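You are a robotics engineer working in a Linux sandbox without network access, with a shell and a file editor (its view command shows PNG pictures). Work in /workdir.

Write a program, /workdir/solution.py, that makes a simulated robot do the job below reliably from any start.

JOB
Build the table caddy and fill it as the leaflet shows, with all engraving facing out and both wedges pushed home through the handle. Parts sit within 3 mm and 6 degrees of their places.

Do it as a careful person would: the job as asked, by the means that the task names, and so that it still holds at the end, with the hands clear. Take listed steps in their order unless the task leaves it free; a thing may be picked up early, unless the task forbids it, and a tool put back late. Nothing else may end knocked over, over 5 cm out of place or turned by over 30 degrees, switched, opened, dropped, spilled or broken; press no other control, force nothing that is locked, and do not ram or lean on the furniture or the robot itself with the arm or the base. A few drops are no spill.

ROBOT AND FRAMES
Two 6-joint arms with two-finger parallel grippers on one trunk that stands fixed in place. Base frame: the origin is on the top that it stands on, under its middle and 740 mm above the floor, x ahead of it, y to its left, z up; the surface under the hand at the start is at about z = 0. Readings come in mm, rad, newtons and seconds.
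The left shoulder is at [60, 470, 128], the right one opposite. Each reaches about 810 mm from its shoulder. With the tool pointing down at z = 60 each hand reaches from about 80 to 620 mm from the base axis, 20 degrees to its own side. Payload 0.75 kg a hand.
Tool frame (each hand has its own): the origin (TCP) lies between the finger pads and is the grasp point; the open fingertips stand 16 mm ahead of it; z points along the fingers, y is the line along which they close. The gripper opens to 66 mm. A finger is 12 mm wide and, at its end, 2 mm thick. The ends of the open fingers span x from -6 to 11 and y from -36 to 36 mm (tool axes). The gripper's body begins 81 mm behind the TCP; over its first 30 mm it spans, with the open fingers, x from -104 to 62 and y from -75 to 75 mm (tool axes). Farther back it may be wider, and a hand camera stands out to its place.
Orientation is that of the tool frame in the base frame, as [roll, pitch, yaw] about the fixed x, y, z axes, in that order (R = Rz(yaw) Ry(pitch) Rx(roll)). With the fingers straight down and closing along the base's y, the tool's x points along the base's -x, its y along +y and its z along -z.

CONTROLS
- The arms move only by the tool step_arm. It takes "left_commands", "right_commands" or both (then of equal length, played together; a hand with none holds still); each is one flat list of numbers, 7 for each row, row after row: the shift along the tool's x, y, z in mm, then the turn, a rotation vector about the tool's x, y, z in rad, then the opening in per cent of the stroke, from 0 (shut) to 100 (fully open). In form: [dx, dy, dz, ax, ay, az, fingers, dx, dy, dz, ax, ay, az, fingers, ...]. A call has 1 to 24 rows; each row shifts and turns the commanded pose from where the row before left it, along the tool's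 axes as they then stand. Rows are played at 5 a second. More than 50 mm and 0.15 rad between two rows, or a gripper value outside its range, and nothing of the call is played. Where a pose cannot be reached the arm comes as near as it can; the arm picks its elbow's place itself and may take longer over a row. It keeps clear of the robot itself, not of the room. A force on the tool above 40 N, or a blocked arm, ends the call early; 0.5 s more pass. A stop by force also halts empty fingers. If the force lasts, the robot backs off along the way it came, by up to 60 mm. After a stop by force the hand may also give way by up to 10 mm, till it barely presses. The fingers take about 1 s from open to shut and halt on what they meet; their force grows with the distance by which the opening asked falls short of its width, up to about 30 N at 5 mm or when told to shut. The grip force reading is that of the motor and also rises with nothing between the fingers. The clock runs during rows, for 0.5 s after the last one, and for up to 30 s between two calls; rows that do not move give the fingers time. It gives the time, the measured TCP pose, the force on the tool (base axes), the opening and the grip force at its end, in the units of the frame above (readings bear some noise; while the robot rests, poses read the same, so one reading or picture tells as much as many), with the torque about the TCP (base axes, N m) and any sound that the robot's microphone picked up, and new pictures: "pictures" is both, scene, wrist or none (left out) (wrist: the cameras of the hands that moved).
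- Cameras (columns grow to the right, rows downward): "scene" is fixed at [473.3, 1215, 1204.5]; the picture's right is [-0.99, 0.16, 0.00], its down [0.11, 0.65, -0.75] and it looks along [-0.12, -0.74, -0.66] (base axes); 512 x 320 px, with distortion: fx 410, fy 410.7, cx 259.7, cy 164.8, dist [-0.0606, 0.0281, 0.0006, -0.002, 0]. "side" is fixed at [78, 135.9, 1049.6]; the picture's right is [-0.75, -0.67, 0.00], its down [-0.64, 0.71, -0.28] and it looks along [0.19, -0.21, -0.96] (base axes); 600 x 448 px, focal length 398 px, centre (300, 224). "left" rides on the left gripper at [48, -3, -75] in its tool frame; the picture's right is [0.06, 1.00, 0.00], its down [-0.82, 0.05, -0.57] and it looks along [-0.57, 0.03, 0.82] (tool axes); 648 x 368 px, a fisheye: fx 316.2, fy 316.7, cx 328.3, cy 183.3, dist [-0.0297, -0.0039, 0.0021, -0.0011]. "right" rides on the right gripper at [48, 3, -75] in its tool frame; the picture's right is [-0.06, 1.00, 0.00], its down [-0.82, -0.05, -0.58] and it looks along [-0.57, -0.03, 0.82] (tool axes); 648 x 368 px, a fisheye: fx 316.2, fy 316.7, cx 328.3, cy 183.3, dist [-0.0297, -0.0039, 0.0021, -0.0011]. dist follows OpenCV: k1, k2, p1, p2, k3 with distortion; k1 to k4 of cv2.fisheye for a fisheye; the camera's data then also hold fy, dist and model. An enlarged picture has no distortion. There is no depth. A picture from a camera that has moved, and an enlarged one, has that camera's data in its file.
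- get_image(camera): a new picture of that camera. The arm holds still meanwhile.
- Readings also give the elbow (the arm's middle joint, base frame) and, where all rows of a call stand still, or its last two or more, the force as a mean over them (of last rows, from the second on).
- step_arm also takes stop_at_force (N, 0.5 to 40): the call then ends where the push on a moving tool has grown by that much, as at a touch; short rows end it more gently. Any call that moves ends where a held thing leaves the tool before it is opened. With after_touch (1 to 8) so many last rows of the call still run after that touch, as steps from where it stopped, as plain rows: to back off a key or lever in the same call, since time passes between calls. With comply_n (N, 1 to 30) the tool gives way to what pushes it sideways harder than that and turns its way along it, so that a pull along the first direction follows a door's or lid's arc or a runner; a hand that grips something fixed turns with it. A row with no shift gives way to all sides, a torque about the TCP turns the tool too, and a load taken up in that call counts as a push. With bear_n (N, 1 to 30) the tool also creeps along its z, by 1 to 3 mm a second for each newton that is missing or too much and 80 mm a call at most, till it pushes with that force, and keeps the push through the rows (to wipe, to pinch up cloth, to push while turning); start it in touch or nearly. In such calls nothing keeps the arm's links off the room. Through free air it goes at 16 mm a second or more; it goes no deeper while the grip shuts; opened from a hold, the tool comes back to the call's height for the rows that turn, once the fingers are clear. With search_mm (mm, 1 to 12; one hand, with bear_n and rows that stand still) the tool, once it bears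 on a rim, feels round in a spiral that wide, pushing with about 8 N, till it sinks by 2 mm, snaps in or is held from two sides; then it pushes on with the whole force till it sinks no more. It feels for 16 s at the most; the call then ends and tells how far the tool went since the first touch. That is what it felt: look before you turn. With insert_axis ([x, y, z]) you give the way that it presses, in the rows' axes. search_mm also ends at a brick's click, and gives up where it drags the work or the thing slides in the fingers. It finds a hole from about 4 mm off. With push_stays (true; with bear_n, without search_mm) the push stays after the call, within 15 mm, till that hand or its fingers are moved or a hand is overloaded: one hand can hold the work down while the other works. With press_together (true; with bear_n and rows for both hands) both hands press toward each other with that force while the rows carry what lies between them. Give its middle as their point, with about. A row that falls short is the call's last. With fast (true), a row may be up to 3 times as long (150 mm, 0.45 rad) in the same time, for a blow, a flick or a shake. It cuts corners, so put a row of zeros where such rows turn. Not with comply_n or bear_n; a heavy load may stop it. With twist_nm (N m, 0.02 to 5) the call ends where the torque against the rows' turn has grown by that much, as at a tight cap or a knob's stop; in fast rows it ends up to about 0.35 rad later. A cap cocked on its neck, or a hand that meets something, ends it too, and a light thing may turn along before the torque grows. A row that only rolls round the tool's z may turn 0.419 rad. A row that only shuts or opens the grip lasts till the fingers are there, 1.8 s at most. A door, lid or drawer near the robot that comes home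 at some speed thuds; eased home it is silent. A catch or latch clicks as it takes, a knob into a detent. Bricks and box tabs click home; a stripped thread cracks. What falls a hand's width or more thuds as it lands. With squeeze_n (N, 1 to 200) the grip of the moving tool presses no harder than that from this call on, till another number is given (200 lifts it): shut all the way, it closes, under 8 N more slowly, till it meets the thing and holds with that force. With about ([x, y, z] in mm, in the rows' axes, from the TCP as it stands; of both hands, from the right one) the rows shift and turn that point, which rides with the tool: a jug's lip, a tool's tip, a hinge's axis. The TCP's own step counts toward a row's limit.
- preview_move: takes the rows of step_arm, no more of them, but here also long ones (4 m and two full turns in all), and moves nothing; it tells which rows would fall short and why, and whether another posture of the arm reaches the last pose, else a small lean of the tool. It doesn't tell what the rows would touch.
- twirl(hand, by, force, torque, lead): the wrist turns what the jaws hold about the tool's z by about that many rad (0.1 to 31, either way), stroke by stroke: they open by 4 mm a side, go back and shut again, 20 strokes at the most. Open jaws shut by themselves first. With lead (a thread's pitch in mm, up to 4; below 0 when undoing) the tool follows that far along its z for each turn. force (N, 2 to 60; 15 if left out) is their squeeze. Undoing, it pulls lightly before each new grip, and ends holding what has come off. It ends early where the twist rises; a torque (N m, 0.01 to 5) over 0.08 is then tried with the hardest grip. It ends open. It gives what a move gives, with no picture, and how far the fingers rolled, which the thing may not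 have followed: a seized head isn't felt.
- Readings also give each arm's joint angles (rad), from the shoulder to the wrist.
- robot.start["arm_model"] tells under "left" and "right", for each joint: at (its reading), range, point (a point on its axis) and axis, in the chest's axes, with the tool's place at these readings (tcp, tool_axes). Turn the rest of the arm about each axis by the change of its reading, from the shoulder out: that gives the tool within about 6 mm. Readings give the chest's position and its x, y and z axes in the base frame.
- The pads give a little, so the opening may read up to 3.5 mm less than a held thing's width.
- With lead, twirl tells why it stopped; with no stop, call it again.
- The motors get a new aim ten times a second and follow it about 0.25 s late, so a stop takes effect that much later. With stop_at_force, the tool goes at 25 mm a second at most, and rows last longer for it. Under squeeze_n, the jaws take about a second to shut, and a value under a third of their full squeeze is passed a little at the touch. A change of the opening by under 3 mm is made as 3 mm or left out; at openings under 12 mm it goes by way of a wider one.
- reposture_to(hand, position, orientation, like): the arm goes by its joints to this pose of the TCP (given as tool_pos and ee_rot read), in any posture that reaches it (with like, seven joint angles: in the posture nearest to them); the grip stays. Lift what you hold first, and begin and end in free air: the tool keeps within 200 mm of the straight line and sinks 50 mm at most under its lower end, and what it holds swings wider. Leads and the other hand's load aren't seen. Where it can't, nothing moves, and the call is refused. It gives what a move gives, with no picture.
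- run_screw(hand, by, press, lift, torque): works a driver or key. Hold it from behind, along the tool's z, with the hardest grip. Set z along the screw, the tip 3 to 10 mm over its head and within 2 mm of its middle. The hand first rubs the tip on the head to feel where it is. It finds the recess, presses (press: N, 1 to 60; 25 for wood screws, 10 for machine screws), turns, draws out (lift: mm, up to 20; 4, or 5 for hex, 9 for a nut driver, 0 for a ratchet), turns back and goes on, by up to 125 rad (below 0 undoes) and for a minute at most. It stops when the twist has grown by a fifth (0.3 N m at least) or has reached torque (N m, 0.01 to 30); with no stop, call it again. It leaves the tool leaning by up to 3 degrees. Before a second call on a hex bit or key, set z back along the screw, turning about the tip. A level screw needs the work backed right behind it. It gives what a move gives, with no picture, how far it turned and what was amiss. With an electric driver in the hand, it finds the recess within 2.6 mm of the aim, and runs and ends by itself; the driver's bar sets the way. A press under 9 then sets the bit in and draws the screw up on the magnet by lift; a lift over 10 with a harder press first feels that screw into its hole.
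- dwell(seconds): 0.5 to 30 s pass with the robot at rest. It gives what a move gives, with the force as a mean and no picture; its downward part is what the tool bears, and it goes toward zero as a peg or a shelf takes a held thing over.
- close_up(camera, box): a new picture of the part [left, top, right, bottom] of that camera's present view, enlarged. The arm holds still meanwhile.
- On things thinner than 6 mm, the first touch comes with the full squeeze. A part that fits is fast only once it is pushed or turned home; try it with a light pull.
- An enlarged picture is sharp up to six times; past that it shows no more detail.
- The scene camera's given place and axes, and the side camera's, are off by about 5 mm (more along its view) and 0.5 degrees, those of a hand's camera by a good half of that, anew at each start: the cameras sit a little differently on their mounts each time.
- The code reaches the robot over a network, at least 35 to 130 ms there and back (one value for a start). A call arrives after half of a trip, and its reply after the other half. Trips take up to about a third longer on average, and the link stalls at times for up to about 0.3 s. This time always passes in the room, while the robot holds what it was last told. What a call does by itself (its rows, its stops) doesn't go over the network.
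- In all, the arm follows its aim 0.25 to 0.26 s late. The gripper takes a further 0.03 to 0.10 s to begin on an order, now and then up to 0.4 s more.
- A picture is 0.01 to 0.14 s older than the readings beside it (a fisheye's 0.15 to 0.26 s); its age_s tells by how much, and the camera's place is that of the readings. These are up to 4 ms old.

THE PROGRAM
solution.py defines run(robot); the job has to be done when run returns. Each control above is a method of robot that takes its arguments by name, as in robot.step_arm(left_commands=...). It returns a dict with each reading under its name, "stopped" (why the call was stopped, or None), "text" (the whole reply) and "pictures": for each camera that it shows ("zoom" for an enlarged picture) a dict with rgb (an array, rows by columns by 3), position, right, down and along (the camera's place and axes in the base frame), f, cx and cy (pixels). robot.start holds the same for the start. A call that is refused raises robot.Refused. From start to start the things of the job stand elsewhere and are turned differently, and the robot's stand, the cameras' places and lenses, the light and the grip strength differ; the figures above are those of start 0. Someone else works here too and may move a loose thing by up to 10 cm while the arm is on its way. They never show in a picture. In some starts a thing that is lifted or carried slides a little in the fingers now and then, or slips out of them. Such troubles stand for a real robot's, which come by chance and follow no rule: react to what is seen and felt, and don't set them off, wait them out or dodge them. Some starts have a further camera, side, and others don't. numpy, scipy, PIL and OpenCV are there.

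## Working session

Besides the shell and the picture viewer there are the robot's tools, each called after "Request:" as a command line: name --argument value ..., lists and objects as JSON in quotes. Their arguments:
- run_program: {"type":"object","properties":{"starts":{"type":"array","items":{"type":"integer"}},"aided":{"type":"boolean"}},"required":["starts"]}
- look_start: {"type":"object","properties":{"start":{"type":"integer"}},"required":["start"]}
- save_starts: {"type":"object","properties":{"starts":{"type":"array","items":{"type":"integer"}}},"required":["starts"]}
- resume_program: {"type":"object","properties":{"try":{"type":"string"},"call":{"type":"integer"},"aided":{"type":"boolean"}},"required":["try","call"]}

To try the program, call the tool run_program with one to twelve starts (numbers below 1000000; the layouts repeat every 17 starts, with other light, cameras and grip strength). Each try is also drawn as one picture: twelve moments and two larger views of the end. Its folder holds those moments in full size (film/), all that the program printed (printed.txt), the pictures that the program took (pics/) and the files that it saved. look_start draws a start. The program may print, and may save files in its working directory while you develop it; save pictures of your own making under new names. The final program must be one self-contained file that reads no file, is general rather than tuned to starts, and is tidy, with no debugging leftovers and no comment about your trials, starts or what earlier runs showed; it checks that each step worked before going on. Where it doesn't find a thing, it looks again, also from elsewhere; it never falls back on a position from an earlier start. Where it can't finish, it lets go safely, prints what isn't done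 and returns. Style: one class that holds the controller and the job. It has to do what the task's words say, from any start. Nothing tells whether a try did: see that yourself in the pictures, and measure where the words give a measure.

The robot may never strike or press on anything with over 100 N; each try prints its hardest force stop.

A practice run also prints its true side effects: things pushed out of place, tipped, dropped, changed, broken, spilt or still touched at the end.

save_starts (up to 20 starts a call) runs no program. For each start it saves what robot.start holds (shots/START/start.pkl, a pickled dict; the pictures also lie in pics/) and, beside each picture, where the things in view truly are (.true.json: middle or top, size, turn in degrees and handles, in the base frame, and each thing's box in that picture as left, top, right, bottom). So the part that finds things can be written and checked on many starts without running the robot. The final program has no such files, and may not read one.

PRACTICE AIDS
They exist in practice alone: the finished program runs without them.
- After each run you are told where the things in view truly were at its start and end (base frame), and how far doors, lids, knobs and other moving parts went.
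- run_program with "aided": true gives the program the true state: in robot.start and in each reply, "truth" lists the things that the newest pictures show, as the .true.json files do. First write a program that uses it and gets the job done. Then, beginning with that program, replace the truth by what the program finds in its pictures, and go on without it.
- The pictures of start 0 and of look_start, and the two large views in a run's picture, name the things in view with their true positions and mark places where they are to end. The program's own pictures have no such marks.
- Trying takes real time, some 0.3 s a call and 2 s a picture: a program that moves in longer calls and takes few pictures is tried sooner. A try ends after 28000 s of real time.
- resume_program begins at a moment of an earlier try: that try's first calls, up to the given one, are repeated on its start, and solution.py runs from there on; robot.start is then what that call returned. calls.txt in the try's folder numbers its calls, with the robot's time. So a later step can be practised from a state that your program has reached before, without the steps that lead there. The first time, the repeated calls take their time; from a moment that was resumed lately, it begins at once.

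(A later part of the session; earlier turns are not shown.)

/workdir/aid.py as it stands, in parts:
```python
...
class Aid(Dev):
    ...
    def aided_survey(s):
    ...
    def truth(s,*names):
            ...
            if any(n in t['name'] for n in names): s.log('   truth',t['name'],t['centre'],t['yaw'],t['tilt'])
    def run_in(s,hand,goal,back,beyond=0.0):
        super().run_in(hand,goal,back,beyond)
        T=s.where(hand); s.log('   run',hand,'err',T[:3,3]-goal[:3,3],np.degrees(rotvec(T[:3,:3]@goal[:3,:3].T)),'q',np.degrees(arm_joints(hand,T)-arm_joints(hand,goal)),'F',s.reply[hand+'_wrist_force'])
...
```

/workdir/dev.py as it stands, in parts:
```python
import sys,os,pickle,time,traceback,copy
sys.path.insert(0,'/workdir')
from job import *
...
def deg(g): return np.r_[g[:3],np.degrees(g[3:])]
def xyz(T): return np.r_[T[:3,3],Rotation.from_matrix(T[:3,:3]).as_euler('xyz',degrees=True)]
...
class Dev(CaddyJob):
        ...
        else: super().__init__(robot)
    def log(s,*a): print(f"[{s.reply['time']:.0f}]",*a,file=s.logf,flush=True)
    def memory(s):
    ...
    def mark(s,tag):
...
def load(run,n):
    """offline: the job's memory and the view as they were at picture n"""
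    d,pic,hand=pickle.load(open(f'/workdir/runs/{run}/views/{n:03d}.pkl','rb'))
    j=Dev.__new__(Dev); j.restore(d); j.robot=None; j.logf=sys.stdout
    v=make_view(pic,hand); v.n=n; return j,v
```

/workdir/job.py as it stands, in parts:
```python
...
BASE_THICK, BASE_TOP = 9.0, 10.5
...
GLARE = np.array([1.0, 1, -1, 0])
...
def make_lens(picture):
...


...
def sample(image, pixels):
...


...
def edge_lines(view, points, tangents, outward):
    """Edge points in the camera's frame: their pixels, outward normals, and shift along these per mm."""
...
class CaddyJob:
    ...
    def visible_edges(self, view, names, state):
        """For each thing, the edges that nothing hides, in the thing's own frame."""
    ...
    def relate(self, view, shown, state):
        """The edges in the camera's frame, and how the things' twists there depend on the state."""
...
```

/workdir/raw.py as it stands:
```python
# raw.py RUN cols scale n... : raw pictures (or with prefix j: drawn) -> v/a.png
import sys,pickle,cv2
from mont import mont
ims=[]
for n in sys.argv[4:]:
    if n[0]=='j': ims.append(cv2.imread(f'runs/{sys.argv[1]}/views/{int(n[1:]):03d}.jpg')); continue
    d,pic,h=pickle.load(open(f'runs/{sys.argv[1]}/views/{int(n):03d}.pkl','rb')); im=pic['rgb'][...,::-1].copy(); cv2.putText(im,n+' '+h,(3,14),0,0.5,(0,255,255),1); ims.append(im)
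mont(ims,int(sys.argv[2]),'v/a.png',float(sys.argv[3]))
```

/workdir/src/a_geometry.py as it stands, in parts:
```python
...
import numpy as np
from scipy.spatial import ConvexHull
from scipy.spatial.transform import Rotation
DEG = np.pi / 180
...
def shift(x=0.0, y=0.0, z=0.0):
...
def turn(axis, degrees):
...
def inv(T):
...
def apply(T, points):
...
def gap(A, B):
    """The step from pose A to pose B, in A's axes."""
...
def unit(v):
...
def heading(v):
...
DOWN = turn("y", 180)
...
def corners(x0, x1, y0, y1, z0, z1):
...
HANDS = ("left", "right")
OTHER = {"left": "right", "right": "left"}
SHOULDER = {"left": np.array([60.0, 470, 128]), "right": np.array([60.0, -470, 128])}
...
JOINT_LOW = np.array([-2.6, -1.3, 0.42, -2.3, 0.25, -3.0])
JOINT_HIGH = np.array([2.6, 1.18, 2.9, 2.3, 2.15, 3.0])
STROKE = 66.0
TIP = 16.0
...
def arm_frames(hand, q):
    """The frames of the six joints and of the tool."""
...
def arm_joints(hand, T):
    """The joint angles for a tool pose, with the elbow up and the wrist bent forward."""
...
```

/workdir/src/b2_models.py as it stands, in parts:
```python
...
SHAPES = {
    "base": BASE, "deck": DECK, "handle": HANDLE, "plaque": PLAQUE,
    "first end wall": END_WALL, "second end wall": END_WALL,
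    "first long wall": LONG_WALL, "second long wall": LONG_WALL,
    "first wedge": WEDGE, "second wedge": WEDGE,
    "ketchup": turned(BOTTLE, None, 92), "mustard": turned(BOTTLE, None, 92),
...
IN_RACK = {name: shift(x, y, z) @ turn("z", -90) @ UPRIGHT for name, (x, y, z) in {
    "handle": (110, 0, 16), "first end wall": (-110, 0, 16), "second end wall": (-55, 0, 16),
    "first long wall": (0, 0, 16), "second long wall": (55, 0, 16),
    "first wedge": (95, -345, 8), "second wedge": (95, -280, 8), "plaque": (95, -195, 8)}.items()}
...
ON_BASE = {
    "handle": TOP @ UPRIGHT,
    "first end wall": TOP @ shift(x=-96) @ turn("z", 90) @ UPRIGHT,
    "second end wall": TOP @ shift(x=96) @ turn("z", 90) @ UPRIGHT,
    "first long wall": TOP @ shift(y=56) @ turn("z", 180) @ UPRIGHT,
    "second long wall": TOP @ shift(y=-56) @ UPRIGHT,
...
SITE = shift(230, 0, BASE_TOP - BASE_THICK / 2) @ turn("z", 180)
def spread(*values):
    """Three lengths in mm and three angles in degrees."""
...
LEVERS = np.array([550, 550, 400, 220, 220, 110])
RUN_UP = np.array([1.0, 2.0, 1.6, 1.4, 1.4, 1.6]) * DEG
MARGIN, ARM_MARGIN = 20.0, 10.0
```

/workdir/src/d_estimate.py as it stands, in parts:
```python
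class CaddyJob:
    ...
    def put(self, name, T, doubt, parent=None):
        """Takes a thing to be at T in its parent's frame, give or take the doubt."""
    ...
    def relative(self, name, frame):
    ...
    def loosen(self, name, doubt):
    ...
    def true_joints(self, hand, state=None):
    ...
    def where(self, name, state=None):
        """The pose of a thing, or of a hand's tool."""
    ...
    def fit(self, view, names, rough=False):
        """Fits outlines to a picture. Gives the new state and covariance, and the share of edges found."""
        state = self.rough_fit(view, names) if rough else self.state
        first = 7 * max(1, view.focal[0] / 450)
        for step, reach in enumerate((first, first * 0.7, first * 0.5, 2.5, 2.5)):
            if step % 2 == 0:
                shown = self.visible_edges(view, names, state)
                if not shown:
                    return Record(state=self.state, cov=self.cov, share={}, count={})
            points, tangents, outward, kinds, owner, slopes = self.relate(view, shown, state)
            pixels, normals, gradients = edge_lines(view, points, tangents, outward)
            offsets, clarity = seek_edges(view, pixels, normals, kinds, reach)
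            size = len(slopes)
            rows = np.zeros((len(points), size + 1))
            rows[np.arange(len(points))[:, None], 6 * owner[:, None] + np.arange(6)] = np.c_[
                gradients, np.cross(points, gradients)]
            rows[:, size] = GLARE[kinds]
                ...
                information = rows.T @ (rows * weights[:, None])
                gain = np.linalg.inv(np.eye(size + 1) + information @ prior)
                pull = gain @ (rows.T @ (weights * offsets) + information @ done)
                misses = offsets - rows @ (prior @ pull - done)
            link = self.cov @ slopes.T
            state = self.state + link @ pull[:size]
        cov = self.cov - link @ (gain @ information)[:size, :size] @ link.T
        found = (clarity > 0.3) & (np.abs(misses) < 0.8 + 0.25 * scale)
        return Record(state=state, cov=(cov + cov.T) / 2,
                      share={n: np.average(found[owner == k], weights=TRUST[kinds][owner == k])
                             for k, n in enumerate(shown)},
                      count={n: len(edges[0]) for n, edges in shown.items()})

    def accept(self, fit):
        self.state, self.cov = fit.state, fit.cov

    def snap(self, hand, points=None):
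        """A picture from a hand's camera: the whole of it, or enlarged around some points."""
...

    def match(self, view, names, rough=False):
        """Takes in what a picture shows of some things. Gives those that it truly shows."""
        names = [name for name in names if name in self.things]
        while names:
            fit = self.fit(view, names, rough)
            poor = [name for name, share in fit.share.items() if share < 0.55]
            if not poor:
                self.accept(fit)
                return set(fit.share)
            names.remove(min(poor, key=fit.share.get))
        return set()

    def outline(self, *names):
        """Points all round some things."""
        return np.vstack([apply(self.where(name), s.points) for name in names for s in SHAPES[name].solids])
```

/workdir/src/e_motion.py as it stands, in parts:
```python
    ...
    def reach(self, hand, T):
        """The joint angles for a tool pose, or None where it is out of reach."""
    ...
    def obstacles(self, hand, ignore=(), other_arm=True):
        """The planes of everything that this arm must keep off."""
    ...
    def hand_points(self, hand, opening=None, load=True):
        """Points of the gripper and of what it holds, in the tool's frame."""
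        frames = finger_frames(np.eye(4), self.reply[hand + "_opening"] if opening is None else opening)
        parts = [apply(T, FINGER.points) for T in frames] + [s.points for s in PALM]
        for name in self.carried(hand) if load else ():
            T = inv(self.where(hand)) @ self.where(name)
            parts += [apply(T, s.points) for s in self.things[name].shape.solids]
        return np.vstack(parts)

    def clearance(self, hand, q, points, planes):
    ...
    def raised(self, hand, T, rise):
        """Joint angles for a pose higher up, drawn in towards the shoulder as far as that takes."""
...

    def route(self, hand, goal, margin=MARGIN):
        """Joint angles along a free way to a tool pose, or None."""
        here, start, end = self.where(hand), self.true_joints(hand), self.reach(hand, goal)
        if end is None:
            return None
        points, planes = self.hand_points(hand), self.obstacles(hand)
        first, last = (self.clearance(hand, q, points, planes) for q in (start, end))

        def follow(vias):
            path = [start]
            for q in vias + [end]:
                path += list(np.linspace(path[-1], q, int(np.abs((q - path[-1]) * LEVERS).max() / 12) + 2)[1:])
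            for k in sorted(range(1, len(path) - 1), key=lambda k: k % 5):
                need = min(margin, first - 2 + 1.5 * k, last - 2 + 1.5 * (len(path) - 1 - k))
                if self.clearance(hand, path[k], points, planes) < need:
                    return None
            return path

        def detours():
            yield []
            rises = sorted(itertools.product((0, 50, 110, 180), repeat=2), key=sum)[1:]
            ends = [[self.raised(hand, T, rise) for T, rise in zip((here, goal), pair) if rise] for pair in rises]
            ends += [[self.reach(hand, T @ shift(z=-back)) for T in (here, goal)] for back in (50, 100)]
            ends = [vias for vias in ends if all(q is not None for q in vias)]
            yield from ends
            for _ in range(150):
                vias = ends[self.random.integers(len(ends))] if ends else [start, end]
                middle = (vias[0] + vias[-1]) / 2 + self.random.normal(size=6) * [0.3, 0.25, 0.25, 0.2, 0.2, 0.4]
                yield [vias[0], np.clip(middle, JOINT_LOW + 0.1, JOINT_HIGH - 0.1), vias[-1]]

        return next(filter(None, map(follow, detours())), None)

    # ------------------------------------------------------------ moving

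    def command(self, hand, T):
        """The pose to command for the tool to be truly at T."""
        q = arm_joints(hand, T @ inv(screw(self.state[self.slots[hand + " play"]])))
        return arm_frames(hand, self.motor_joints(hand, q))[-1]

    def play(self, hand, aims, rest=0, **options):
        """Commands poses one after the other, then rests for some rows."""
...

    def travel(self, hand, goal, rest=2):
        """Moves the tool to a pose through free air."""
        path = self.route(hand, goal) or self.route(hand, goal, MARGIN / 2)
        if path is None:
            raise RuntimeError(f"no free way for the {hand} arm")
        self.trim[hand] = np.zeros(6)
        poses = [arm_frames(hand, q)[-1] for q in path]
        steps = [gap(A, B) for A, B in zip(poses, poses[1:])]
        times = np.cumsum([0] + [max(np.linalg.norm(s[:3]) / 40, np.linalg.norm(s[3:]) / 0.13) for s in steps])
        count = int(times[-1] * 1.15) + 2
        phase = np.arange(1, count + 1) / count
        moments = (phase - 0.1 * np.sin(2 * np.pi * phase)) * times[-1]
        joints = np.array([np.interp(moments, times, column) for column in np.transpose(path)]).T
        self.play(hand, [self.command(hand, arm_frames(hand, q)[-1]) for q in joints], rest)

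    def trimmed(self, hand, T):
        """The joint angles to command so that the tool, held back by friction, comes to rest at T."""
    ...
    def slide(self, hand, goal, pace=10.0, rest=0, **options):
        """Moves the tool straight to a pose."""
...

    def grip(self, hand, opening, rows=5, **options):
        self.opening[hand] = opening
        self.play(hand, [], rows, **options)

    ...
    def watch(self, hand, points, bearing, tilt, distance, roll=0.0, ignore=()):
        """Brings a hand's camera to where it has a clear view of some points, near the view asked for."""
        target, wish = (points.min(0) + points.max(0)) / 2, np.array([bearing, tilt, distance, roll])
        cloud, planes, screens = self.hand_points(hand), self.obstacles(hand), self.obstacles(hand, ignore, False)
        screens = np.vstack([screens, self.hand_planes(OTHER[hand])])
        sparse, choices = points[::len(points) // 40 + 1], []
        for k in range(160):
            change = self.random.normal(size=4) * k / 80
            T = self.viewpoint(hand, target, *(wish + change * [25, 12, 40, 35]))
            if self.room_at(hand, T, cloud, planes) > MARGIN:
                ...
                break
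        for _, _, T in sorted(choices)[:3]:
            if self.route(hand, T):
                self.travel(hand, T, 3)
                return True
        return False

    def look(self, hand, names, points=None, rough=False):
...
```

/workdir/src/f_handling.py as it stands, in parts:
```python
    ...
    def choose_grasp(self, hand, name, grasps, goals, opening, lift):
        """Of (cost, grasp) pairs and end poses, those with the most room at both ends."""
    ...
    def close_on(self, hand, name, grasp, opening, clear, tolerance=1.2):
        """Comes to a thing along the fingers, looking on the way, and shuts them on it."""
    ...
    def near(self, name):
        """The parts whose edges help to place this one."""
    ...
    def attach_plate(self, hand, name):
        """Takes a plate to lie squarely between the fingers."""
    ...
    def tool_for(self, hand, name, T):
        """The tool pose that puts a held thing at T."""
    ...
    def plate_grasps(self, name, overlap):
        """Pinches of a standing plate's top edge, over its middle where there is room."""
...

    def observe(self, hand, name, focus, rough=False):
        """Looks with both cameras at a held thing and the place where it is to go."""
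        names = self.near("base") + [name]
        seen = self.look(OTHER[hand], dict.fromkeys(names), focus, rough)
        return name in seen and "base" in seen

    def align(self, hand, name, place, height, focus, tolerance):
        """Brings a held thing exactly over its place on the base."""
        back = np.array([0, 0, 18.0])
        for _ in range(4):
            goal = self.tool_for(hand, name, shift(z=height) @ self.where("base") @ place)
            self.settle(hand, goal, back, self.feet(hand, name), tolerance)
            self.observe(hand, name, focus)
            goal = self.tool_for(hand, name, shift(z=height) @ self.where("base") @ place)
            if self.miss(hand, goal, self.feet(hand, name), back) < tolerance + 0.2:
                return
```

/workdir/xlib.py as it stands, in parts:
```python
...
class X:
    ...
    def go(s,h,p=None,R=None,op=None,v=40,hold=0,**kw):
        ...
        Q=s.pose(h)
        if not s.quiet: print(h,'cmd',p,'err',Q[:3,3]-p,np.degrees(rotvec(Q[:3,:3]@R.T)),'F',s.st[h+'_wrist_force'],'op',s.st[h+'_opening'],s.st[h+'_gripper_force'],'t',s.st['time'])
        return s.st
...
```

```bash
cd /workdir; python3 - <<'E'
p='/workdir/src/e_motion.py'
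s=open(p).read()
a=s.index("    def route("); b=s.index("    # ------------------------------------------------------------ moving")
s=s[:a]+'''    def route(self, hand, goal, margin=MARGIN):
        """Joint angles along a free way to a tool pose, or None."""
        here, start, end = self.where(hand), self.true_joints(hand), self.reach(hand, goal)
        points, planes = self.hand_points(hand), self.obstacles(hand)
        if end is None or self.clearance(hand, end, points, planes) < 0:
            return None
        ends = [(q, self.clearance(hand, q, points, planes) - 2) for q in (start, end)]

        def free(q):
            need = min(margin, *(room + 0.15 * np.abs((q - other) * LEVERS).max() for other, room in ends))
            return self.clearance(hand, q, points, planes) >= need

        def between(a, b):
            return np.linspace(a, b, int(np.abs((b - a) * LEVERS).max() / 12) + 2)[1:]

        def passable(a, b):
            steps = between(a, b)
            return all(free(q) for k in (3, 1, 4, 2, 0) for q in steps[k::5])

        if passable(start, end):
            return [start, *between(start, end)]
        nodes = [self.raised(hand, T, rise) for T in (here, goal) for rise in (30, 60, 110, 180)]
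        nodes += [self.reach(hand, T @ shift(z=-back)) for T in (here, goal) for back in (30, 70, 130)]
        nodes = [q for q in nodes + [self.reach(hand, PARKED[hand]), (start + end) / 2] if q is not None]
        for a, b in self.random.integers(len(nodes), size=(70, 2)):
            q = (nodes[a] + nodes[b]) / 2 + self.random.normal(size=6) * [0.25, 0.2, 0.2, 0.2, 0.2, 0.4]
            nodes.append(np.clip(q, JOINT_LOW + 0.1, JOINT_HIGH - 0.1))
        nodes = np.array([start, end] + list(filter(free, nodes)))
        lengths, sound = np.linalg.norm((nodes[:, None] - nodes) * LEVERS, axis=2) + 30, set()
        for _ in range(400):
            before, chain = dijkstra(lengths, indices=1, return_predecessors=True)[1], [0]
            if before[0] < 0:
                return None
            while chain[-1] != 1:
                chain.append(before[chain[-1]])
            for a, b in zip(chain, chain[1:]):
                if (a, b) not in sound and not passable(nodes[a], nodes[b]):
                    lengths[a, b] = lengths[b, a] = np.inf
                    break
                sound.add((a, b))
            else:
                return [start] + [q for a, b in zip(chain, chain[1:]) for q in between(nodes[a], nodes[b])]
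        return None

'''+s[b:]
s=s.replace('''    def travel(self, hand, goal, rest=2):
        """Moves the tool to a pose through free air."""
        path = self.route(hand, goal) or self.route(hand, goal, MARGIN / 2)
''','''    def travel(self, hand, goal, rest=2, path=None):
        """Moves the tool to a pose through free air."""
        path = path or self.route(hand, goal) or self.route(hand, goal, MARGIN / 2)
''')
s=s.replace('''            if self.route(hand, T):
                self.travel(hand, T, 3)
                return True''','''            path = self.route(hand, T)
            if path:
                self.travel(hand, T, 3, path)
                return True''')
a=s.index("    def run_in("); b=s.index("    def grip(")
s=s[:a]+'''    def run_in(self, hand, goal, back):
        """Backs off and comes in again. Every joint comes from afar, so its friction acts the same each time."""
        start = arm_joints(hand, shift(*back) @ goal) - arm_joints(hand, goal)
        start = np.where(np.abs(start) > np.abs(RUN_UP) / 2, np.sign(start), np.sign(RUN_UP)) * np.maximum(
            np.abs(start), np.abs(RUN_UP))
        start[1] = min(start[1], RUN_UP[1])
        q = self.trimmed(hand, goal)
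        self.play(hand, [arm_frames(hand, q + start * share)[-1] for share in (0.6, 1, 1, 0.66, 0.33, 0)], 2)

    def miss(self, hand, goal, points, way):
        """How far points of the tool's frame lie from where they should. Along the way in it counts less."""
        errors = apply(self.where(hand), points) - apply(goal, points)
        along = errors @ unit(way)
        return max(np.linalg.norm(errors - np.outer(along, unit(way)), axis=1).max(), np.abs(along).max() / 3)

    def settle(self, hand, goal, back, points, tolerance, runs=4):
        """Runs in to a pose again and again, each time aiming off by what the run before missed."""
        for run in range(runs):
            self.run_in(hand, goal, back)
            miss = self.miss(hand, goal, points, back)
            if miss < tolerance * (1 + 0.1 * run):
                break
            error = arm_joints(hand, goal) - arm_joints(hand, self.where(hand))
            self.trim[hand] = np.clip(self.trim[hand] + error * (1 if miss > 2.5 else 0.6), -3 * DEG, 3 * DEG)

    def dipped(self, hand, T, point, depth):
        """A tool pose after the shoulder alone has lowered a point of the tool's frame."""
        q = arm_joints(hand, T)
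        q[1] += depth / np.linalg.norm((apply(T, point) - SHOULDER[hand])[:2])
        return arm_frames(hand, q)[-1] @ inv(arm_frames(hand, arm_joints(hand, T))[-1]) @ T

'''+s[b:]
open(p,'w').write(s)
p='/workdir/src/a_geometry.py'
s=open(p).read()
s=s.replace("from scipy.spatial import ConvexHull","from scipy.sparse.csgraph import dijkstra\nfrom scipy.spatial import ConvexHull")
open(p,'w').write(s)
p='/workdir/src/b2_models.py'
s=open(p).read()
s=s.replace("RUN_UP = np.array([1.0, 2.0, 1.6, 1.4, 1.4, 1.6]) * DEG","RUN_UP = np.array([1.0, -1.8, -1.5, -1.4, 1.4, 1.6]) * DEG\nPARKED = {hand: shift(260, 330 * side, 300) @ turn(\"z\", -30 * side) @ DOWN for hand, side in zip(HANDS, (1, -1))}")
open(p,'w').write(s)
p='/workdir/src/d_estimate.py'
s=open(p).read()
a=s.index("    def match("); b=s.index("    def outline(")
s=s[:a]+'''    def unrest(self, name):
        """How far a thing may have slid without notice, in its own frame."""
        parent = self.things[name].parent
        if not SHAPES[name].flat:
            return spread(2, 2, 5, 4, 4, 0) if parent in HANDS else spread(5, 5, 0, 0, 0, 0)
        if parent in HANDS:
            return spread(3, 1, 2, 3, 4, 1) if name == "deck" else spread(4, 5, 0.1, 0.2, 0.2, 4)
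        return spread(1, 2, 0.5, 2, 0.3, 1) if parent else spread(5, 5, 0, 0, 0, 2)

    def match(self, view, names, rough=False):
        """Takes in what a picture shows of some things. Gives those that it truly shows."""
        names = [name for name in dict.fromkeys(names) if name in self.things]
        fit = self.fit(view, names, rough)
        for name in sorted(fit.share, key=lambda name: -fit.count[name]):
            if fit.share.get(name, 1) < 0.78 and fit.count[name] > 25:
                before = self.cov.copy()
                self.loosen(name, self.unrest(name))
                again = self.fit(view, names, True)
                if again.share.get(name, 0) > max(fit.share[name] + 0.12, 0.6) and again.found > fit.found:
                    fit, rough = again, True
                else:
                    self.cov = before
        while min(fit.share.values(), default=1) < 0.55:
            names.remove(min(fit.share, key=fit.share.get))
            fit = self.fit(view, names, rough)
        self.state, self.cov = fit.state, fit.cov
        return set(fit.share)

'''+s[b:]
s=s.replace("return Record(state=self.state, cov=self.cov, share={}, count={})","return Record(state=self.state, cov=self.cov, found=0, share={}, count={})")
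s=s.replace("return Record(state=state, cov=(cov + cov.T) / 2,","return Record(state=state, cov=(cov + cov.T) / 2, found=found.sum(),")
s=s.replace('''    def accept(self, fit):
        self.state, self.cov = fit.state, fit.cov

''','')
open(p,'w').write(s)
p='/workdir/src/f_handling.py'
s=open(p).read()
a=s.index("    def observe(")
s=s[:a]+'''    def observe(self, hand, name, focus, rough=False):
        """Looks with the other hand's camera at a held thing and the place where it is to go."""
        seen = self.look(OTHER[hand], self.near("base") + [name], focus, rough)
        return name in seen and "base" in seen

    def height(self, name, place):
        """How far the highest end of a thing stands over its place on the base."""
        points = np.vstack([s.points for s in SHAPES[name].solids])
        return (apply(self.relative(name, "base"), points) - apply(place, points))[:, 2].max()

    def enter(self, hand, name, place, level, focus):
        """Hovers over the opening that a held thing meets `level` above its place, and dips it in."""
        def hover():
            feet = self.feet(hand, name)
            entry = self.tool_for(hand, name, shift(z=level - 1) @ self.where("base") @ place)
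            above = self.dipped(hand, entry, feet.mean(0), -4)
            return above, 18 * unit(apply(above, feet.mean(0)) - apply(entry, feet.mean(0))), feet

        for _ in range(4):
            self.settle(hand, *hover(), 0.45, 6)
            self.observe(hand, name, focus)
            above, back, feet = hover()
            if self.miss(hand, above, feet, back) < 0.7:
                break
        drop = self.height(name, place) - level + 6
        self.play(hand, [self.dipped(hand, self.aim[hand], feet.mean(0), drop * share) for share in (0.4, 0.7, 1)], 2)
        self.loosen("base", spread(1, 1, 0, 0, 0, 0.4))
        self.observe(hand, name, focus)
        return self.height(name, place) < level - 2.2

'''
open(p,'w').write(s)
p='/workdir/aid.py'
s=open(p).read()
s=s.replace("def run_in(s,hand,goal,back,beyond=0.0):\n        super().run_in(hand,goal,back,beyond)","def run_in(s,hand,goal,back):\n        super().run_in(hand,goal,back)")
open(p,'w').write(s)
p='/workdir/dev.py'
s=open(p).read()
s=s.replace("    def log(s,*a)","    def accept(s,f): s.state,s.cov=f.state,f.cov\n    def log(s,*a)")
open(p,'w').write(s)
E
python3 build.py
cat > solution.py <<'E'
import sys
sys.path.insert(0,'/workdir')
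from aid import *
def run(robot):
    j=Aid(robot); j.aided_survey()
    try: body(j)
    except Exception: j.log(traceback.format_exc())
def calib(j):
    for h,sg in (('right',-1),('left',1)):
        j.travel(OTHER[h],PARKED[OTHER[h]])
        for a in ((-70,15,300,0),(-70,25,280,70),(-70,25,280,-70),(-90,48,300,0)):
            P=j.outline('base')
            if j.watch(h,P,a[0]*sg,*a[1:],ignore=['base']): j.look(h,['base'],P,True)
        if h=='right':
            P=j.outline('deck')
            if j.watch(h,P,35,25,280,ignore=['deck']): j.look(h,['deck'],P,True)
    names=list(IN_RACK)
    P=j.outline(*names[:5])
    for a in ((-70,35,330),(-10,45,330)):
        if j.watch('left',P,*a,ignore=names+['racks']): j.look('left',names,P,True)
    j.calib()
    h='left'
    B=j.where('base')
    if abs(gap(B,SITE)[5])>np.pi/2: j.put('base',B@turn('z',180),spread(.5,.5,.3,.1,.1,.2))
    grasps=[(0,shift(u,v*64,BASE_THICK/2-5+TIP)@turn('z',r)@DOWN) for u in(-55,55) for v in(-1,1) for r in(0,180)]
    g,goal=j.choose_grasp(h,'base',grasps,[SITE],14,30); j.log('grasp',xyz(g))
    j.close_on(h,'base',g,14,9,0.8)
    rel=j.relative(h,'base')
    j.trim[h]*=0
    j.slide(h,SITE@rel,12,2)
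    T=j.where(h)@inv(rel)
    j.put('base',shift(*T[:2,3],SITE[2,3])@turn('z',heading(T[:3,0])),spread(4,4,.3,.1,.1,3))
    j.grip(h,14); j.slide(h,shift(z=40)@j.where(h)); j.grip(h,STROKE,1)
    P=j.outline('base')
    if j.watch(h,P,-70,20,280,ignore=['base']): j.look(h,['base'],P,True)
    j.log('base',xyz(j.where('base'))); j.truth('base')
    j.mark('based')
def plate(j,name,overlap,views,levels=(8,)):
    h='left'; place=ON_BASE[name]; B=j.where('base')
    places=[place]+([] if 'long' in name or name=='plaque' else [place@turn('y',180)])
    g,goal=j.choose_grasp(h,name,j.plate_grasps(name,overlap),[B@p for p in places],24,40)
    place=inv(B)@goal; j.log(name,'grasp',xyz(g),'goal',xyz(goal))
    j.travel('right',PARKED['right'])
    j.close_on(h,name,g,24,overlap+4)
    j.log('opening',j.reply[h+'_opening'],j.reply[h+'_gripper_force'],deg(gap(j.where(name)@g,j.where(h))))
    j.attach_plate(h,name); j.trim[h]*=0
    j.slide(h,shift(z=35)@j.where(h),10)
    j.travel(h,j.tool_for(h,name,shift(z=levels[0]+16)@goal))
    s=SHAPES[name]
    focus=apply(goal,corners(s.low[0],s.high[0],-8,60,-30,30))
    for k,view in enumerate(views):
        j.log('watch',j.watch('right',focus,*view,ignore=[name,'base']))
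        j.observe(h,name,focus,k==0); j.rel(name,place)
    for level in levels:
        for attempt in range(4):
            ok=j.enter(h,name,place,level,focus); j.log('ENTER',name,level,attempt,ok); j.rel(name,place)
            if ok: break
        else: raise RuntimeError('not entered')
        if level>10:
            j.slide(h,j.tool_for(h,name,shift(z=16)@j.where('base')@place),5,2); j.loosen('base',spread(2,2,0,0,0,1)); j.observe(h,name,focus,True); j.rel(name,place)
    j.slide(h,j.tool_for(h,name,shift(z=-1 if 'long' not in name else 2)@j.where('base')@place),3,1); j.log('F',j.reply['left_wrist_force']); j.rel(name,place)
    j.grip(h,20); j.trim[h]*=0; j.slide(h,j.where(h)@shift(z=-45),10); j.grip(h,STROKE,1)
    j.put(name,place,spread(.5,2,.5,2,.3,1),'base'); j.loosen('base',spread(2,2,0,0,0,1))
    j.observe(h,name,focus,True); j.rel(name,place)
    j.mark(name.replace(' ','_'))
def body(j):
    calib(j)
    plate(j,'handle',22,[(60,55,330),(115,55,330)])
    plate(j,'first end wall',15,[(95,55,300),(55,55,300)])
    plate(j,'second end wall',15,[(85,55,300),(120,55,300)])
    plate(j,'second long wall',14,[(60,45,330),(115,45,330)],(50,8))
    plate(j,'first long wall',14,[(60,55,330),(115,55,330)],(50,8))
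E
```

```text
(no output)
```

Request:
run_program --starts '[14,0,3]' --aided true

```text
start 14: the program ran to its end; ended at 181 s after 89 calls; force stops 0; side effects: tc handle is still touched; picture: runs/018_start14/film.png
truly, at the start (base frame, mm): caddy base middle [205.0, -32.0, 5.0], turned -122.0 degrees; caddy end wall middle [240.0, 245.0, 40.0], turned -90.0 degrees; engraved caddy wall middle [350.0, 245.0, 37.0], turned -90.0 degrees; caddy end wall middle [295.0, 245.0, 40.0], turned -90.0 degrees; engraved caddy wall middle [405.0, 245.0, 37.0], turned -90.0 degrees; caddy handle middle [460.0, 245.0, 75.0], turned -90.0 degrees; ketchup bottle middle [599.0, -408.0, 73.0], turned -123.0 degrees; mustard bottle middle [427.0, -210.0, 73.0], turned 170.0 degrees; salt shaker middle [516.0, -280.0, 44.0], turned -1.0 degrees; pepper shaker middle [292.0, -569.0, 44.0], turned 107.0 degrees; toothpick dispenser middle [267.0, -444.0, 44.0], turned -74.0 degrees; caddy deck middle [315.0, -290.0, 23.0], turned -90.0 degrees; caddy wedge middle [445.0, -37.0, 24.0], turned -90.0 degrees; caddy wedge middle [445.0, -102.0, 24.0], turned -90.0 degrees; menu plaque middle [445.0, 50.0, 64.0], turned -90.0 degrees; caddy leaflet middle [593.0, 41.0, 133.0], turned -95.0 degrees
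truly, at the end (base frame, mm): caddy base middle [235.0, 5.0, 5.0], turned -178.0 degrees; caddy end wall middle [240.0, 245.0, 40.0], turned -90.0 degrees; engraved caddy wall middle [350.0, 245.0, 37.0], turned -90.0 degrees; caddy end wall middle [295.0, 245.0, 40.0], turned -90.0 degrees; engraved caddy wall middle [405.0, 245.0, 37.0], turned -90.0 degrees; caddy handle middle [236.0, 3.0, 77.0], turned -178.0 degrees; ketchup bottle middle [599.0, -408.0, 73.0], turned -123.0 degrees; mustard bottle middle [427.0, -210.0, 73.0], turned 170.0 degrees; salt shaker middle [516.0, -280.0, 44.0], turned -1.0 degrees; pepper shaker middle [292.0, -569.0, 44.0], turned 107.0 degrees; toothpick dispenser middle [267.0, -444.0, 44.0], turned -74.0 degrees; caddy deck middle [315.0, -290.0, 23.0], turned -90.0 degrees; caddy wedge middle [445.0, -37.0, 24.0], turned -90.0 degrees; caddy wedge middle [445.0, -102.0, 24.0], turned -90.0 degrees; menu plaque middle [445.0, 50.0, 64.0], turned -90.0 degrees; caddy leaflet middle [593.0, 41.0, 133.0], turned -95.0 degrees

start 0: the program ran to its end; ended at 239 s after 118 calls; force stops 0; side effects: tc handle is still touched; picture: runs/018_start0/film.png
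truly, at the start (base frame, mm): caddy base middle [244.0, -34.0, 5.0], turned 148.0 degrees; caddy end wall middle [240.0, 245.0, 40.0], turned -90.0 degrees; engraved caddy wall middle [350.0, 245.0, 37.0], turned -90.0 degrees; caddy end wall middle [295.0, 245.0, 40.0], turned -90.0 degrees; engraved caddy wall middle [405.0, 245.0, 37.0], turned -90.0 degrees; caddy handle middle [460.0, 245.0, 75.0], turned -90.0 degrees; ketchup bottle middle [156.0, -211.0, 73.0], turned -103.0 degrees; mustard bottle middle [430.0, -214.0, 73.0], turned -83.0 degrees; salt shaker middle [242.0, -450.0, 44.0], turned 36.0 degrees; pepper shaker middle [558.0, -278.0, 44.0], turned 161.0 degrees; toothpick dispenser middle [518.0, -362.0, 44.0], turned -139.0 degrees; caddy deck middle [315.0, -290.0, 23.0], turned -90.0 degrees; caddy wedge middle [445.0, -102.0, 24.0], turned -90.0 degrees; menu plaque middle [445.0, 50.0, 64.0], turned -90.0 degrees; caddy leaflet middle [600.0, 28.0, 133.0], turned -91.0 degrees
truly, at the end (base frame, mm): caddy base middle [229.0, 0.0, 5.0], turned 180.0 degrees; caddy end wall middle [240.0, 245.0, 40.0], turned -90.0 degrees; engraved caddy wall middle [350.0, 245.0, 37.0], turned -90.0 degrees; caddy end wall middle [295.0, 245.0, 40.0], turned -90.0 degrees; engraved caddy wall middle [405.0, 245.0, 37.0], turned -90.0 degrees; caddy handle middle [231.0, -2.0, 77.0], turned 179.0 degrees; ketchup bottle middle [156.0, -211.0, 73.0], turned -103.0 degrees; mustard bottle middle [430.0, -214.0, 73.0], turned -83.0 degrees; salt shaker middle [242.0, -450.0, 44.0], turned 36.0 degrees; pepper shaker middle [558.0, -278.0, 44.0], turned 161.0 degrees; toothpick dispenser middle [518.0, -362.0, 44.0], turned -139.0 degrees; caddy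 deck middle [315.0, -290.0, 23.0], turned -90.0 degrees; caddy wedge middle [445.0, -37.0, 24.0], turned -90.0 degrees; caddy wedge middle [445.0, -102.0, 24.0], turned -90.0 degrees; menu plaque middle [445.0, 50.0, 64.0], turned -90.0 degrees; caddy leaflet middle [600.0, 28.0, 133.0], turned -91.0 degrees

start 3: the program crashed; ended at 0 s after 0 calls; force stops 0; side effects: none; picture: runs/018_start3/film.png
truly, at the start (base frame, mm): caddy base middle [194.0, -79.0, 5.0], turned -29.0 degrees; caddy end wall middle [190.0, 195.0, 40.0], turned -90.0 degrees; engraved caddy wall middle [300.0, 195.0, 37.0], turned -90.0 degrees; caddy end wall middle [245.0, 195.0, 40.0], turned -90.0 degrees; engraved caddy wall middle [355.0, 195.0, 37.0], turned -90.0 degrees; caddy handle middle [410.0, 195.0, 75.0], turned -90.0 degrees; ketchup bottle middle [201.0, -594.0, 73.0], turned -132.0 degrees; mustard bottle middle [383.0, -552.0, 73.0], turned 131.0 degrees; salt shaker middle [566.0, -514.0, 44.0], turned 27.0 degrees; pepper shaker middle [414.0, -239.0, 44.0], turned 66.0 degrees; toothpick dispenser middle [531.0, -310.0, 44.0], turned -9.0 degrees; caddy deck middle [265.0, -340.0, 23.0], turned -90.0 degrees; caddy wedge middle [395.0, -87.0, 24.0], turned -90.0 degrees; caddy wedge middle [395.0, -152.0, 24.0], turned -90.0 degrees; menu plaque middle [395.0, 0.0, 64.0], turned -90.0 degrees; folded orange t-shirt middle [279.0, 833.0, 52.0], turned -90.0 degrees
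truly, at the end (base frame, mm): caddy base middle [194.0, -79.0, 5.0], turned -29.0 degrees; caddy end wall middle [190.0, 195.0, 40.0], turned -90.0 degrees; engraved caddy wall middle [300.0, 195.0, 37.0], turned -90.0 degrees; caddy end wall middle [245.0, 195.0, 40.0], turned -90.0 degrees; engraved caddy wall middle [355.0, 195.0, 37.0], turned -90.0 degrees; caddy handle middle [410.0, 195.0, 75.0], turned -90.0 degrees; ketchup bottle middle [201.0, -594.0, 73.0], turned -132.0 degrees; mustard bottle middle [383.0, -552.0, 73.0], turned 131.0 degrees; salt shaker middle [566.0, -514.0, 44.0], turned 27.0 degrees; pepper shaker middle [414.0, -239.0, 44.0], turned 66.0 degrees; toothpick dispenser middle [531.0, -310.0, 44.0], turned -9.0 degrees; caddy deck middle [265.0, -340.0, 23.0], turned -90.0 degrees; caddy wedge middle [395.0, -87.0, 24.0], turned -90.0 degrees; caddy wedge middle [395.0, -152.0, 24.0], turned -90.0 degrees; menu plaque middle [395.0, 0.0, 64.0], turned -90.0 degrees; folded orange t-shirt middle [279.0, 833.0, 52.0], turned -90.0 degrees
Traceback (most recent call last):
  File "solution.py", line 5, in run
    j=Aid(robot); j.aided_survey()
                  ~~~~~~~~~~~~~~^^
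  File "/workdir/aid.py", line 12, in aided_survey
    l=T['caddy leaflet']; s.put('leaflet',shift(*l['centre'][:2])@turn('z',l['yaw']+90),spread(0,0,0,0,0,0))
      ~^^^^^^^^^^^^^^^^^
KeyError: 'caddy leaflet'
```

```bash
cd /workdir; for s in 14 0 3; do echo == $s; grep -A2 "ENTER\|Error" runs/018_start$s/log.txt | grep -v "run \|miss\|^--" | cut -c1-200 | sed 's/ in parent.*//'; done
```

```text
== 14
[152] ENTER handle 8 0 False
[152] handle vs place [ 0.37  7.4  -0.16  0.01  0.18  0.03]
[161] ENTER handle 8 1 False
[161] handle vs place [ 0.13  7.37 -0.4  -0.07  0.11  0.08]
[170] ENTER handle 8 2 False
[170] handle vs place [ 0.16  7.34 -0.56  0.13  0.06  0.11]
[181] ENTER handle 8 3 False
[181] handle vs place [-0.15  7.38 -0.28  0.08  0.13  0.03]
[181] Traceback (most recent call last):
    else: raise RuntimeError('not entered')
          ^^^^^^^^^^^^^^^^^^^^^^^^^^^^^^^^^
RuntimeError: not entered

== 0
[163] ENTER handle 8 0 False
[163] handle vs place [-0.3   7.35 -0.45 -0.04  0.48  0.06]
[218] ENTER handle 8 1 False
[218] handle vs place [ 0.04  7.18  0.68  0.21 -0.02 -0.12]
[228] ENTER handle 8 2 False
[228] handle vs place [-0.47  7.67 -0.7   0.09  0.05 -0.19]
[239] ENTER handle 8 3 False
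[239] handle vs place [-0.87  7.47 -1.21  0.18  0.04  0.02]
[239] Traceback (most recent call last):
    else: raise RuntimeError('not entered')
          ^^^^^^^^^^^^^^^^^^^^^^^^^^^^^^^^^
RuntimeError: not entered

== 3
```

```bash
cd /workdir; grep "fit \|vs place\|watch" runs/018_start14/log.txt | sed -n 14,26p | cut -c1-200; cat > t.py <<'E'
from dev import *
for run,ns in (('018_start14',(15,16,17,18)),('018_start0',(15,16,17)),('017_start14',(18,20,23,25))):
  for n in ns:
    j,v=load(run,n); j.log=lambda *a:None
    j.match(v,['base','handle'],True)
    k=deg(gap(ON_BASE['handle'],j.relative('handle','base')))
    for it in range(3):
        j.loosen('handle',spread(3,3,3,2,2,2)); j.loosen('base',spread(3,3,3,2,2,2))
        f=j.fit(v,['base','handle']); j.accept(f)
    print(run,n,k,deg(gap(ON_BASE['handle'],j.relative('handle','base'))),[round(float(x),2) for x in f.share.values()],xyz(j.where('base')))
E
python3 t.py; python3 raw.py 018_start14 2 1.2 j15 j16
```

```text
[65] fit 12 left  {'base': (0.99, 356)} 0.03s
[93] fit 13 left rough {'base': (0.97, 470)} 0.21s
[104] fit 14 left  {'second long wall': (0.99, 133)} 0.05s
[128] watch True
[128] fit 15 right rough {'handle': (0.95, 270), 'base': (0.94, 428)} 0.21s
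[128] handle vs place [-5.23 20.37  2.33 -0.6   0.4  -0.31] in parent [-0.89 -0.69 -0.21  0.13 -0.36  0.06]
[134] watch True
[134] fit 16 right  {'handle': (0.9, 287), 'base': (0.97, 406)} 0.08s
[134] handle vs place [-3.85 19.88  2.19 -0.62  0.56 -0.08] in parent [-0.44 -0.39 -0.32  0.19 -0.14  0.23]
[141] fit 17 right  {'handle': (0.93, 283), 'base': (0.96, 394)} 0.07s
[151] fit 18 right  {'handle': (0.94, 285), 'base': (0.97, 394)} 0.07s
[152] fit 19 right  {'handle': (0.94, 282), 'base': (0.97, 372)} 0.07s
[152] handle vs place [ 0.37  7.4  -0.16  0.01  0.18  0.03] in parent [-0.17 -0.42 -0.2   0.09  0.03  0.37]
018_start14 15 [-5.24 20.34  2.33 -0.58  0.4  -0.3 ] [-5.17 20.44  2.23 -0.54  0.43 -0.26] [0.94, 0.95] [ 232.74    4.06    5.88    0.02    0.12 -177.8 ]
018_start14 16 [-3.85 19.88  2.2  -0.62  0.55 -0.09] [-2.76 18.99  4.24 -1.07  1.36  0.47] [0.97, 0.92] [ 232.9     3.86    6.13    0.08    0.19 -177.79]
018_start14 17 [ 0.1  10.6  -0.15  0.36  0.2  -0.2 ] [ 0.72 10.06  1.13  0.02  0.74  0.19] [0.96, 0.95] [ 232.85    3.85    6.12    0.09    0.22 -177.81]
018_start14 18 [-0.24 12.26 -0.78  0.46  0.07 -0.15] [ 0.43 11.67  0.57  0.13  0.59  0.24] [0.96, 0.95] [ 232.83    3.77    6.13    0.08    0.21 -177.81]
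018_start0 15 [-4.76 30.05 -0.19  0.71 -0.04 -0.62] [-4.7  30.08 -0.27  0.76 -0.02 -0.62] [0.93, 0.95] [230.57  -1.1    5.99  -0.1   -0.01 179.58]
018_start0 16 [-3.39 29.2  -0.08  0.67  0.11 -0.44] [-2.28 28.54  1.49  0.34  1.    0.1 ] [0.93, 0.95] [230.74  -1.     6.02  -0.04   0.05 179.55]
018_start0 17 [ 0.02  8.68 -1.94  0.56  0.25 -0.15] [ 0.8   8.13 -1.01  0.52  0.77  0.21] [0.92, 0.96] [230.77  -0.96   5.98  -0.05   0.06 179.54]
017_start14 18 [-0.12  4.99  1.21 -0.34  0.    0.48] [-0.32  4.92  1.71 -0.74 -0.09  0.4 ] [0.95, 0.96] [ 233.74    3.74    5.86    0.13    0.14 -178.04]
017_start14 20 [ 0.19  4.2   1.33 -0.53  0.2   0.64] [ 0.31  3.92  2.4  -1.12  0.25  0.71] [0.98, 0.94] [ 233.68    3.64    5.94    0.19    0.12 -178.02]
017_start14 23 [ 0.53 -0.75  3.02  1.6   0.51  0.29] [ 0.   -0.83  2.63  2.03 -0.22 -0.16] [0.96, 0.96] [ 233.05    6.39    6.03    0.17    0.18 -177.83]
017_start14 25 [ 0.01 -0.88 -0.31  1.59  0.58 -0.14] [ 0.07 -0.94  2.25 -0.16 -0.12 -0.09] [0.96, 0.95] [ 231.98    5.25    5.97    0.22    0.18 -177.04]
```

View /workdir/v/a.png

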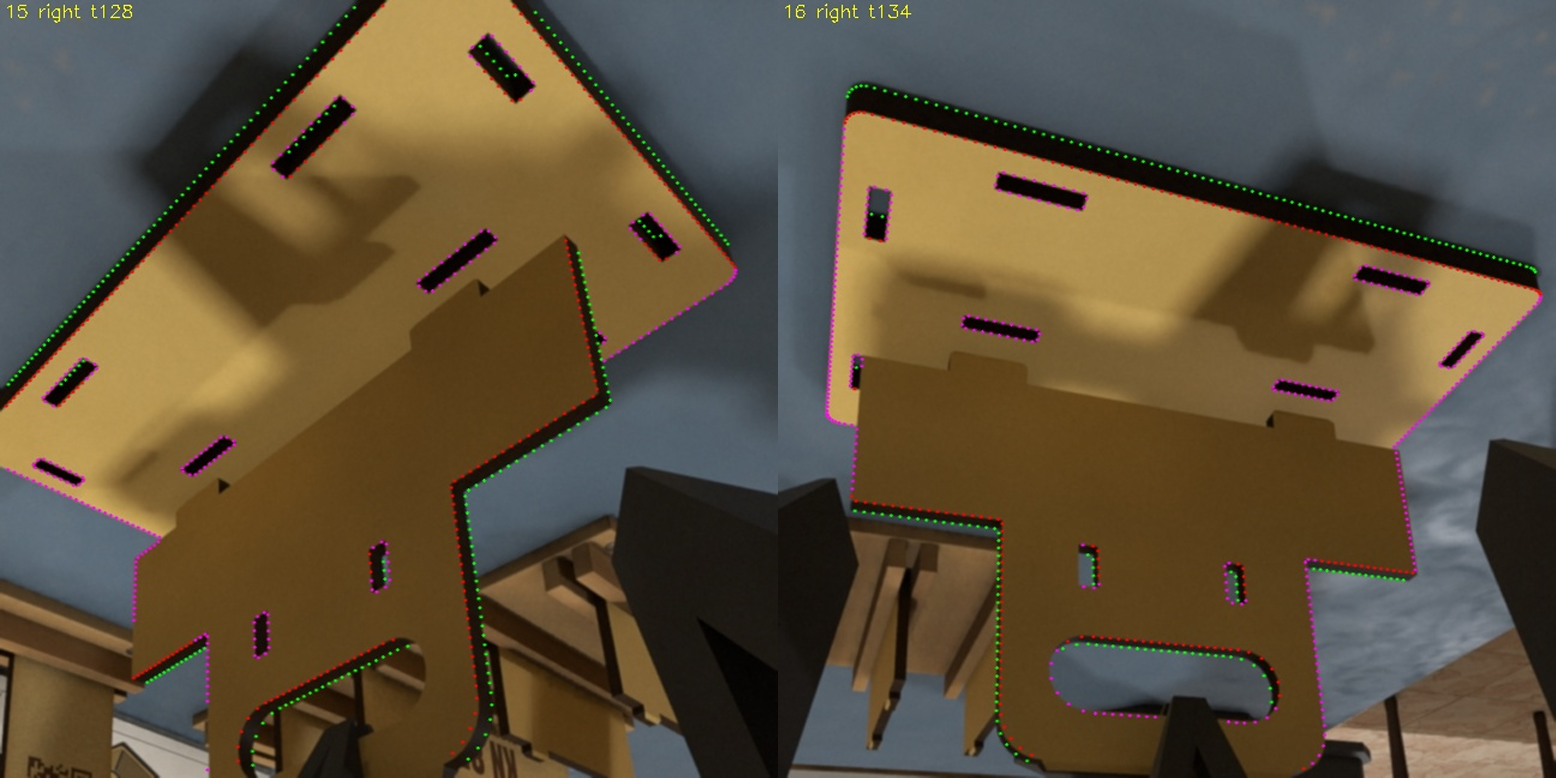

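```bash
cd /workdir; cat > t.py <<'E'
from dev import *
import job as J
def mk(gam):
    def make(picture,hand):
        lin=255*(picture['rgb'].astype(np.float32)/255)**gam
        return Record(hand=hand,rgb=cv2.GaussianBlur(lin,(0,0),0.7),edges=None,**vars(make_lens(picture)))
    return make
def seek(view,pixels,normals,kinds,reach):
    # locate in sRGB as before, then refine by the half-level crossing in linear light
    o,c=old(view,pixels,normals,kinds,reach)
    steps=np.arange(-2.5,2.6,0.5)
    rgb=sample(view.lin,pixels[:,None]+(o[:,None]+steps)[...,None]*normals[:,None])
    d=rgb[:,-1]-rgb[:,0]
    pr=np.einsum('nkc,nc->nk',rgb,d); g=np.maximum(pr[:,2:]-pr[:,:-2],0)**2
    return o+(g*steps[1:-1]).sum(1)/(g.sum(1)+1e-9),c
old=J.seek_edges; J.seek_edges=seek; J.GLARE[:]=0
for gam in (1,1.6,2.2):
  print('gamma',gam)
  for run,ns in (('018_start14',(15,16)),('018_start0',(15,16)),('017_start14',(18,20))):
    for n in ns:
        j,v=load(run,n); j.log=lambda *a:None
        pic=pickle.load(open(f'runs/{run}/views/{n:03d}.pkl','rb'))[1]; v.lin=mk(gam)(pic,'right').rgb
        j.match(v,['base','handle'],True)
        for it in range(3):
            j.loosen('handle',spread(3,3,3,2,2,2)); j.loosen('base',spread(3,3,3,2,2,2))
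            f=j.fit(v,['base','handle']); j.accept(f)
        shown=j.visible_edges(v,['base'],j.state); pts,tan,out,kinds,owner,sl=j.relate(v,shown,j.state); px,nr,gr=edge_lines(v,pts,tan,out); o,c=seek(v,px,nr,kinds,2.5)
        P=shown['base'][0]; slot=(abs(P[:,0])<102)&(abs(P[:,1])<60.5)&(kinds<2)&(c>.5)
        print(run,n,deg(gap(ON_BASE['handle'],j.relative('handle','base'))),'slot px',round(np.median(o[slot]),2),'rms',round(np.median(abs(o[kinds<2])),2))
E
python3 t.py
```

```text
gamma 1
018_start14 15 [-5.18 20.33  2.19 -0.33  0.43 -0.23] slot px 0.44 rms 0.12
018_start14 16 [-2.37 18.76  4.64 -1.01  1.74  0.68] slot px 0.46 rms 0.11
018_start0 15 [-4.69 29.79 -0.3   1.08 -0.04 -0.58] slot px 0.53 rms 0.12
018_start0 16 [-1.7  28.01  2.08  0.72  1.42  0.32] slot px 0.57 rms 0.13
017_start14 18 [-0.39  4.85  1.77 -0.64 -0.11  0.38] slot px 0.34 rms 0.09
017_start14 20 [ 0.22  3.88  2.51 -1.11  0.17  0.63] slot px 0.44 rms 0.06
gamma 1.6
018_start14 15 [-5.12 20.45  2.01 -0.33  0.41 -0.23] slot px 0.27 rms 0.09
018_start14 16 [-2.33 18.82  4.54 -1.08  1.76  0.7 ] slot px 0.28 rms 0.08
018_start0 15 [-4.59 29.97 -0.61  1.09 -0.04 -0.57] slot px 0.31 rms 0.09
018_start0 16 [-1.62 28.08  1.98  0.64  1.45  0.34] slot px 0.33 rms 0.1
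017_start14 18 [-0.34  4.93  1.6  -0.61 -0.12  0.39] slot px 0.24 rms 0.09
017_start14 20 [ 0.32  4.03  2.25 -1.15  0.29  0.72] slot px 0.27 rms 0.06
gamma 2.2
018_start14 15 [-5.1  20.52  1.93 -0.37  0.39 -0.25] slot px 0.15 rms 0.07
018_start14 16 [-2.32 18.89  4.43 -1.15  1.75  0.7 ] slot px 0.14 rms 0.06
018_start0 15 [-4.54 30.08 -0.78  1.06 -0.05 -0.57] slot px 0.18 rms 0.07
018_start0 16 [-1.63 28.17  1.78  0.6   1.43  0.34] slot px 0.17 rms 0.08
017_start14 18 [-0.32  5.02  1.5  -0.63 -0.14  0.39] slot px 0.17 rms 0.08
017_start14 20 [ 0.35  4.13  2.13 -1.24  0.34  0.77] slot px 0.16 rms 0.05
```

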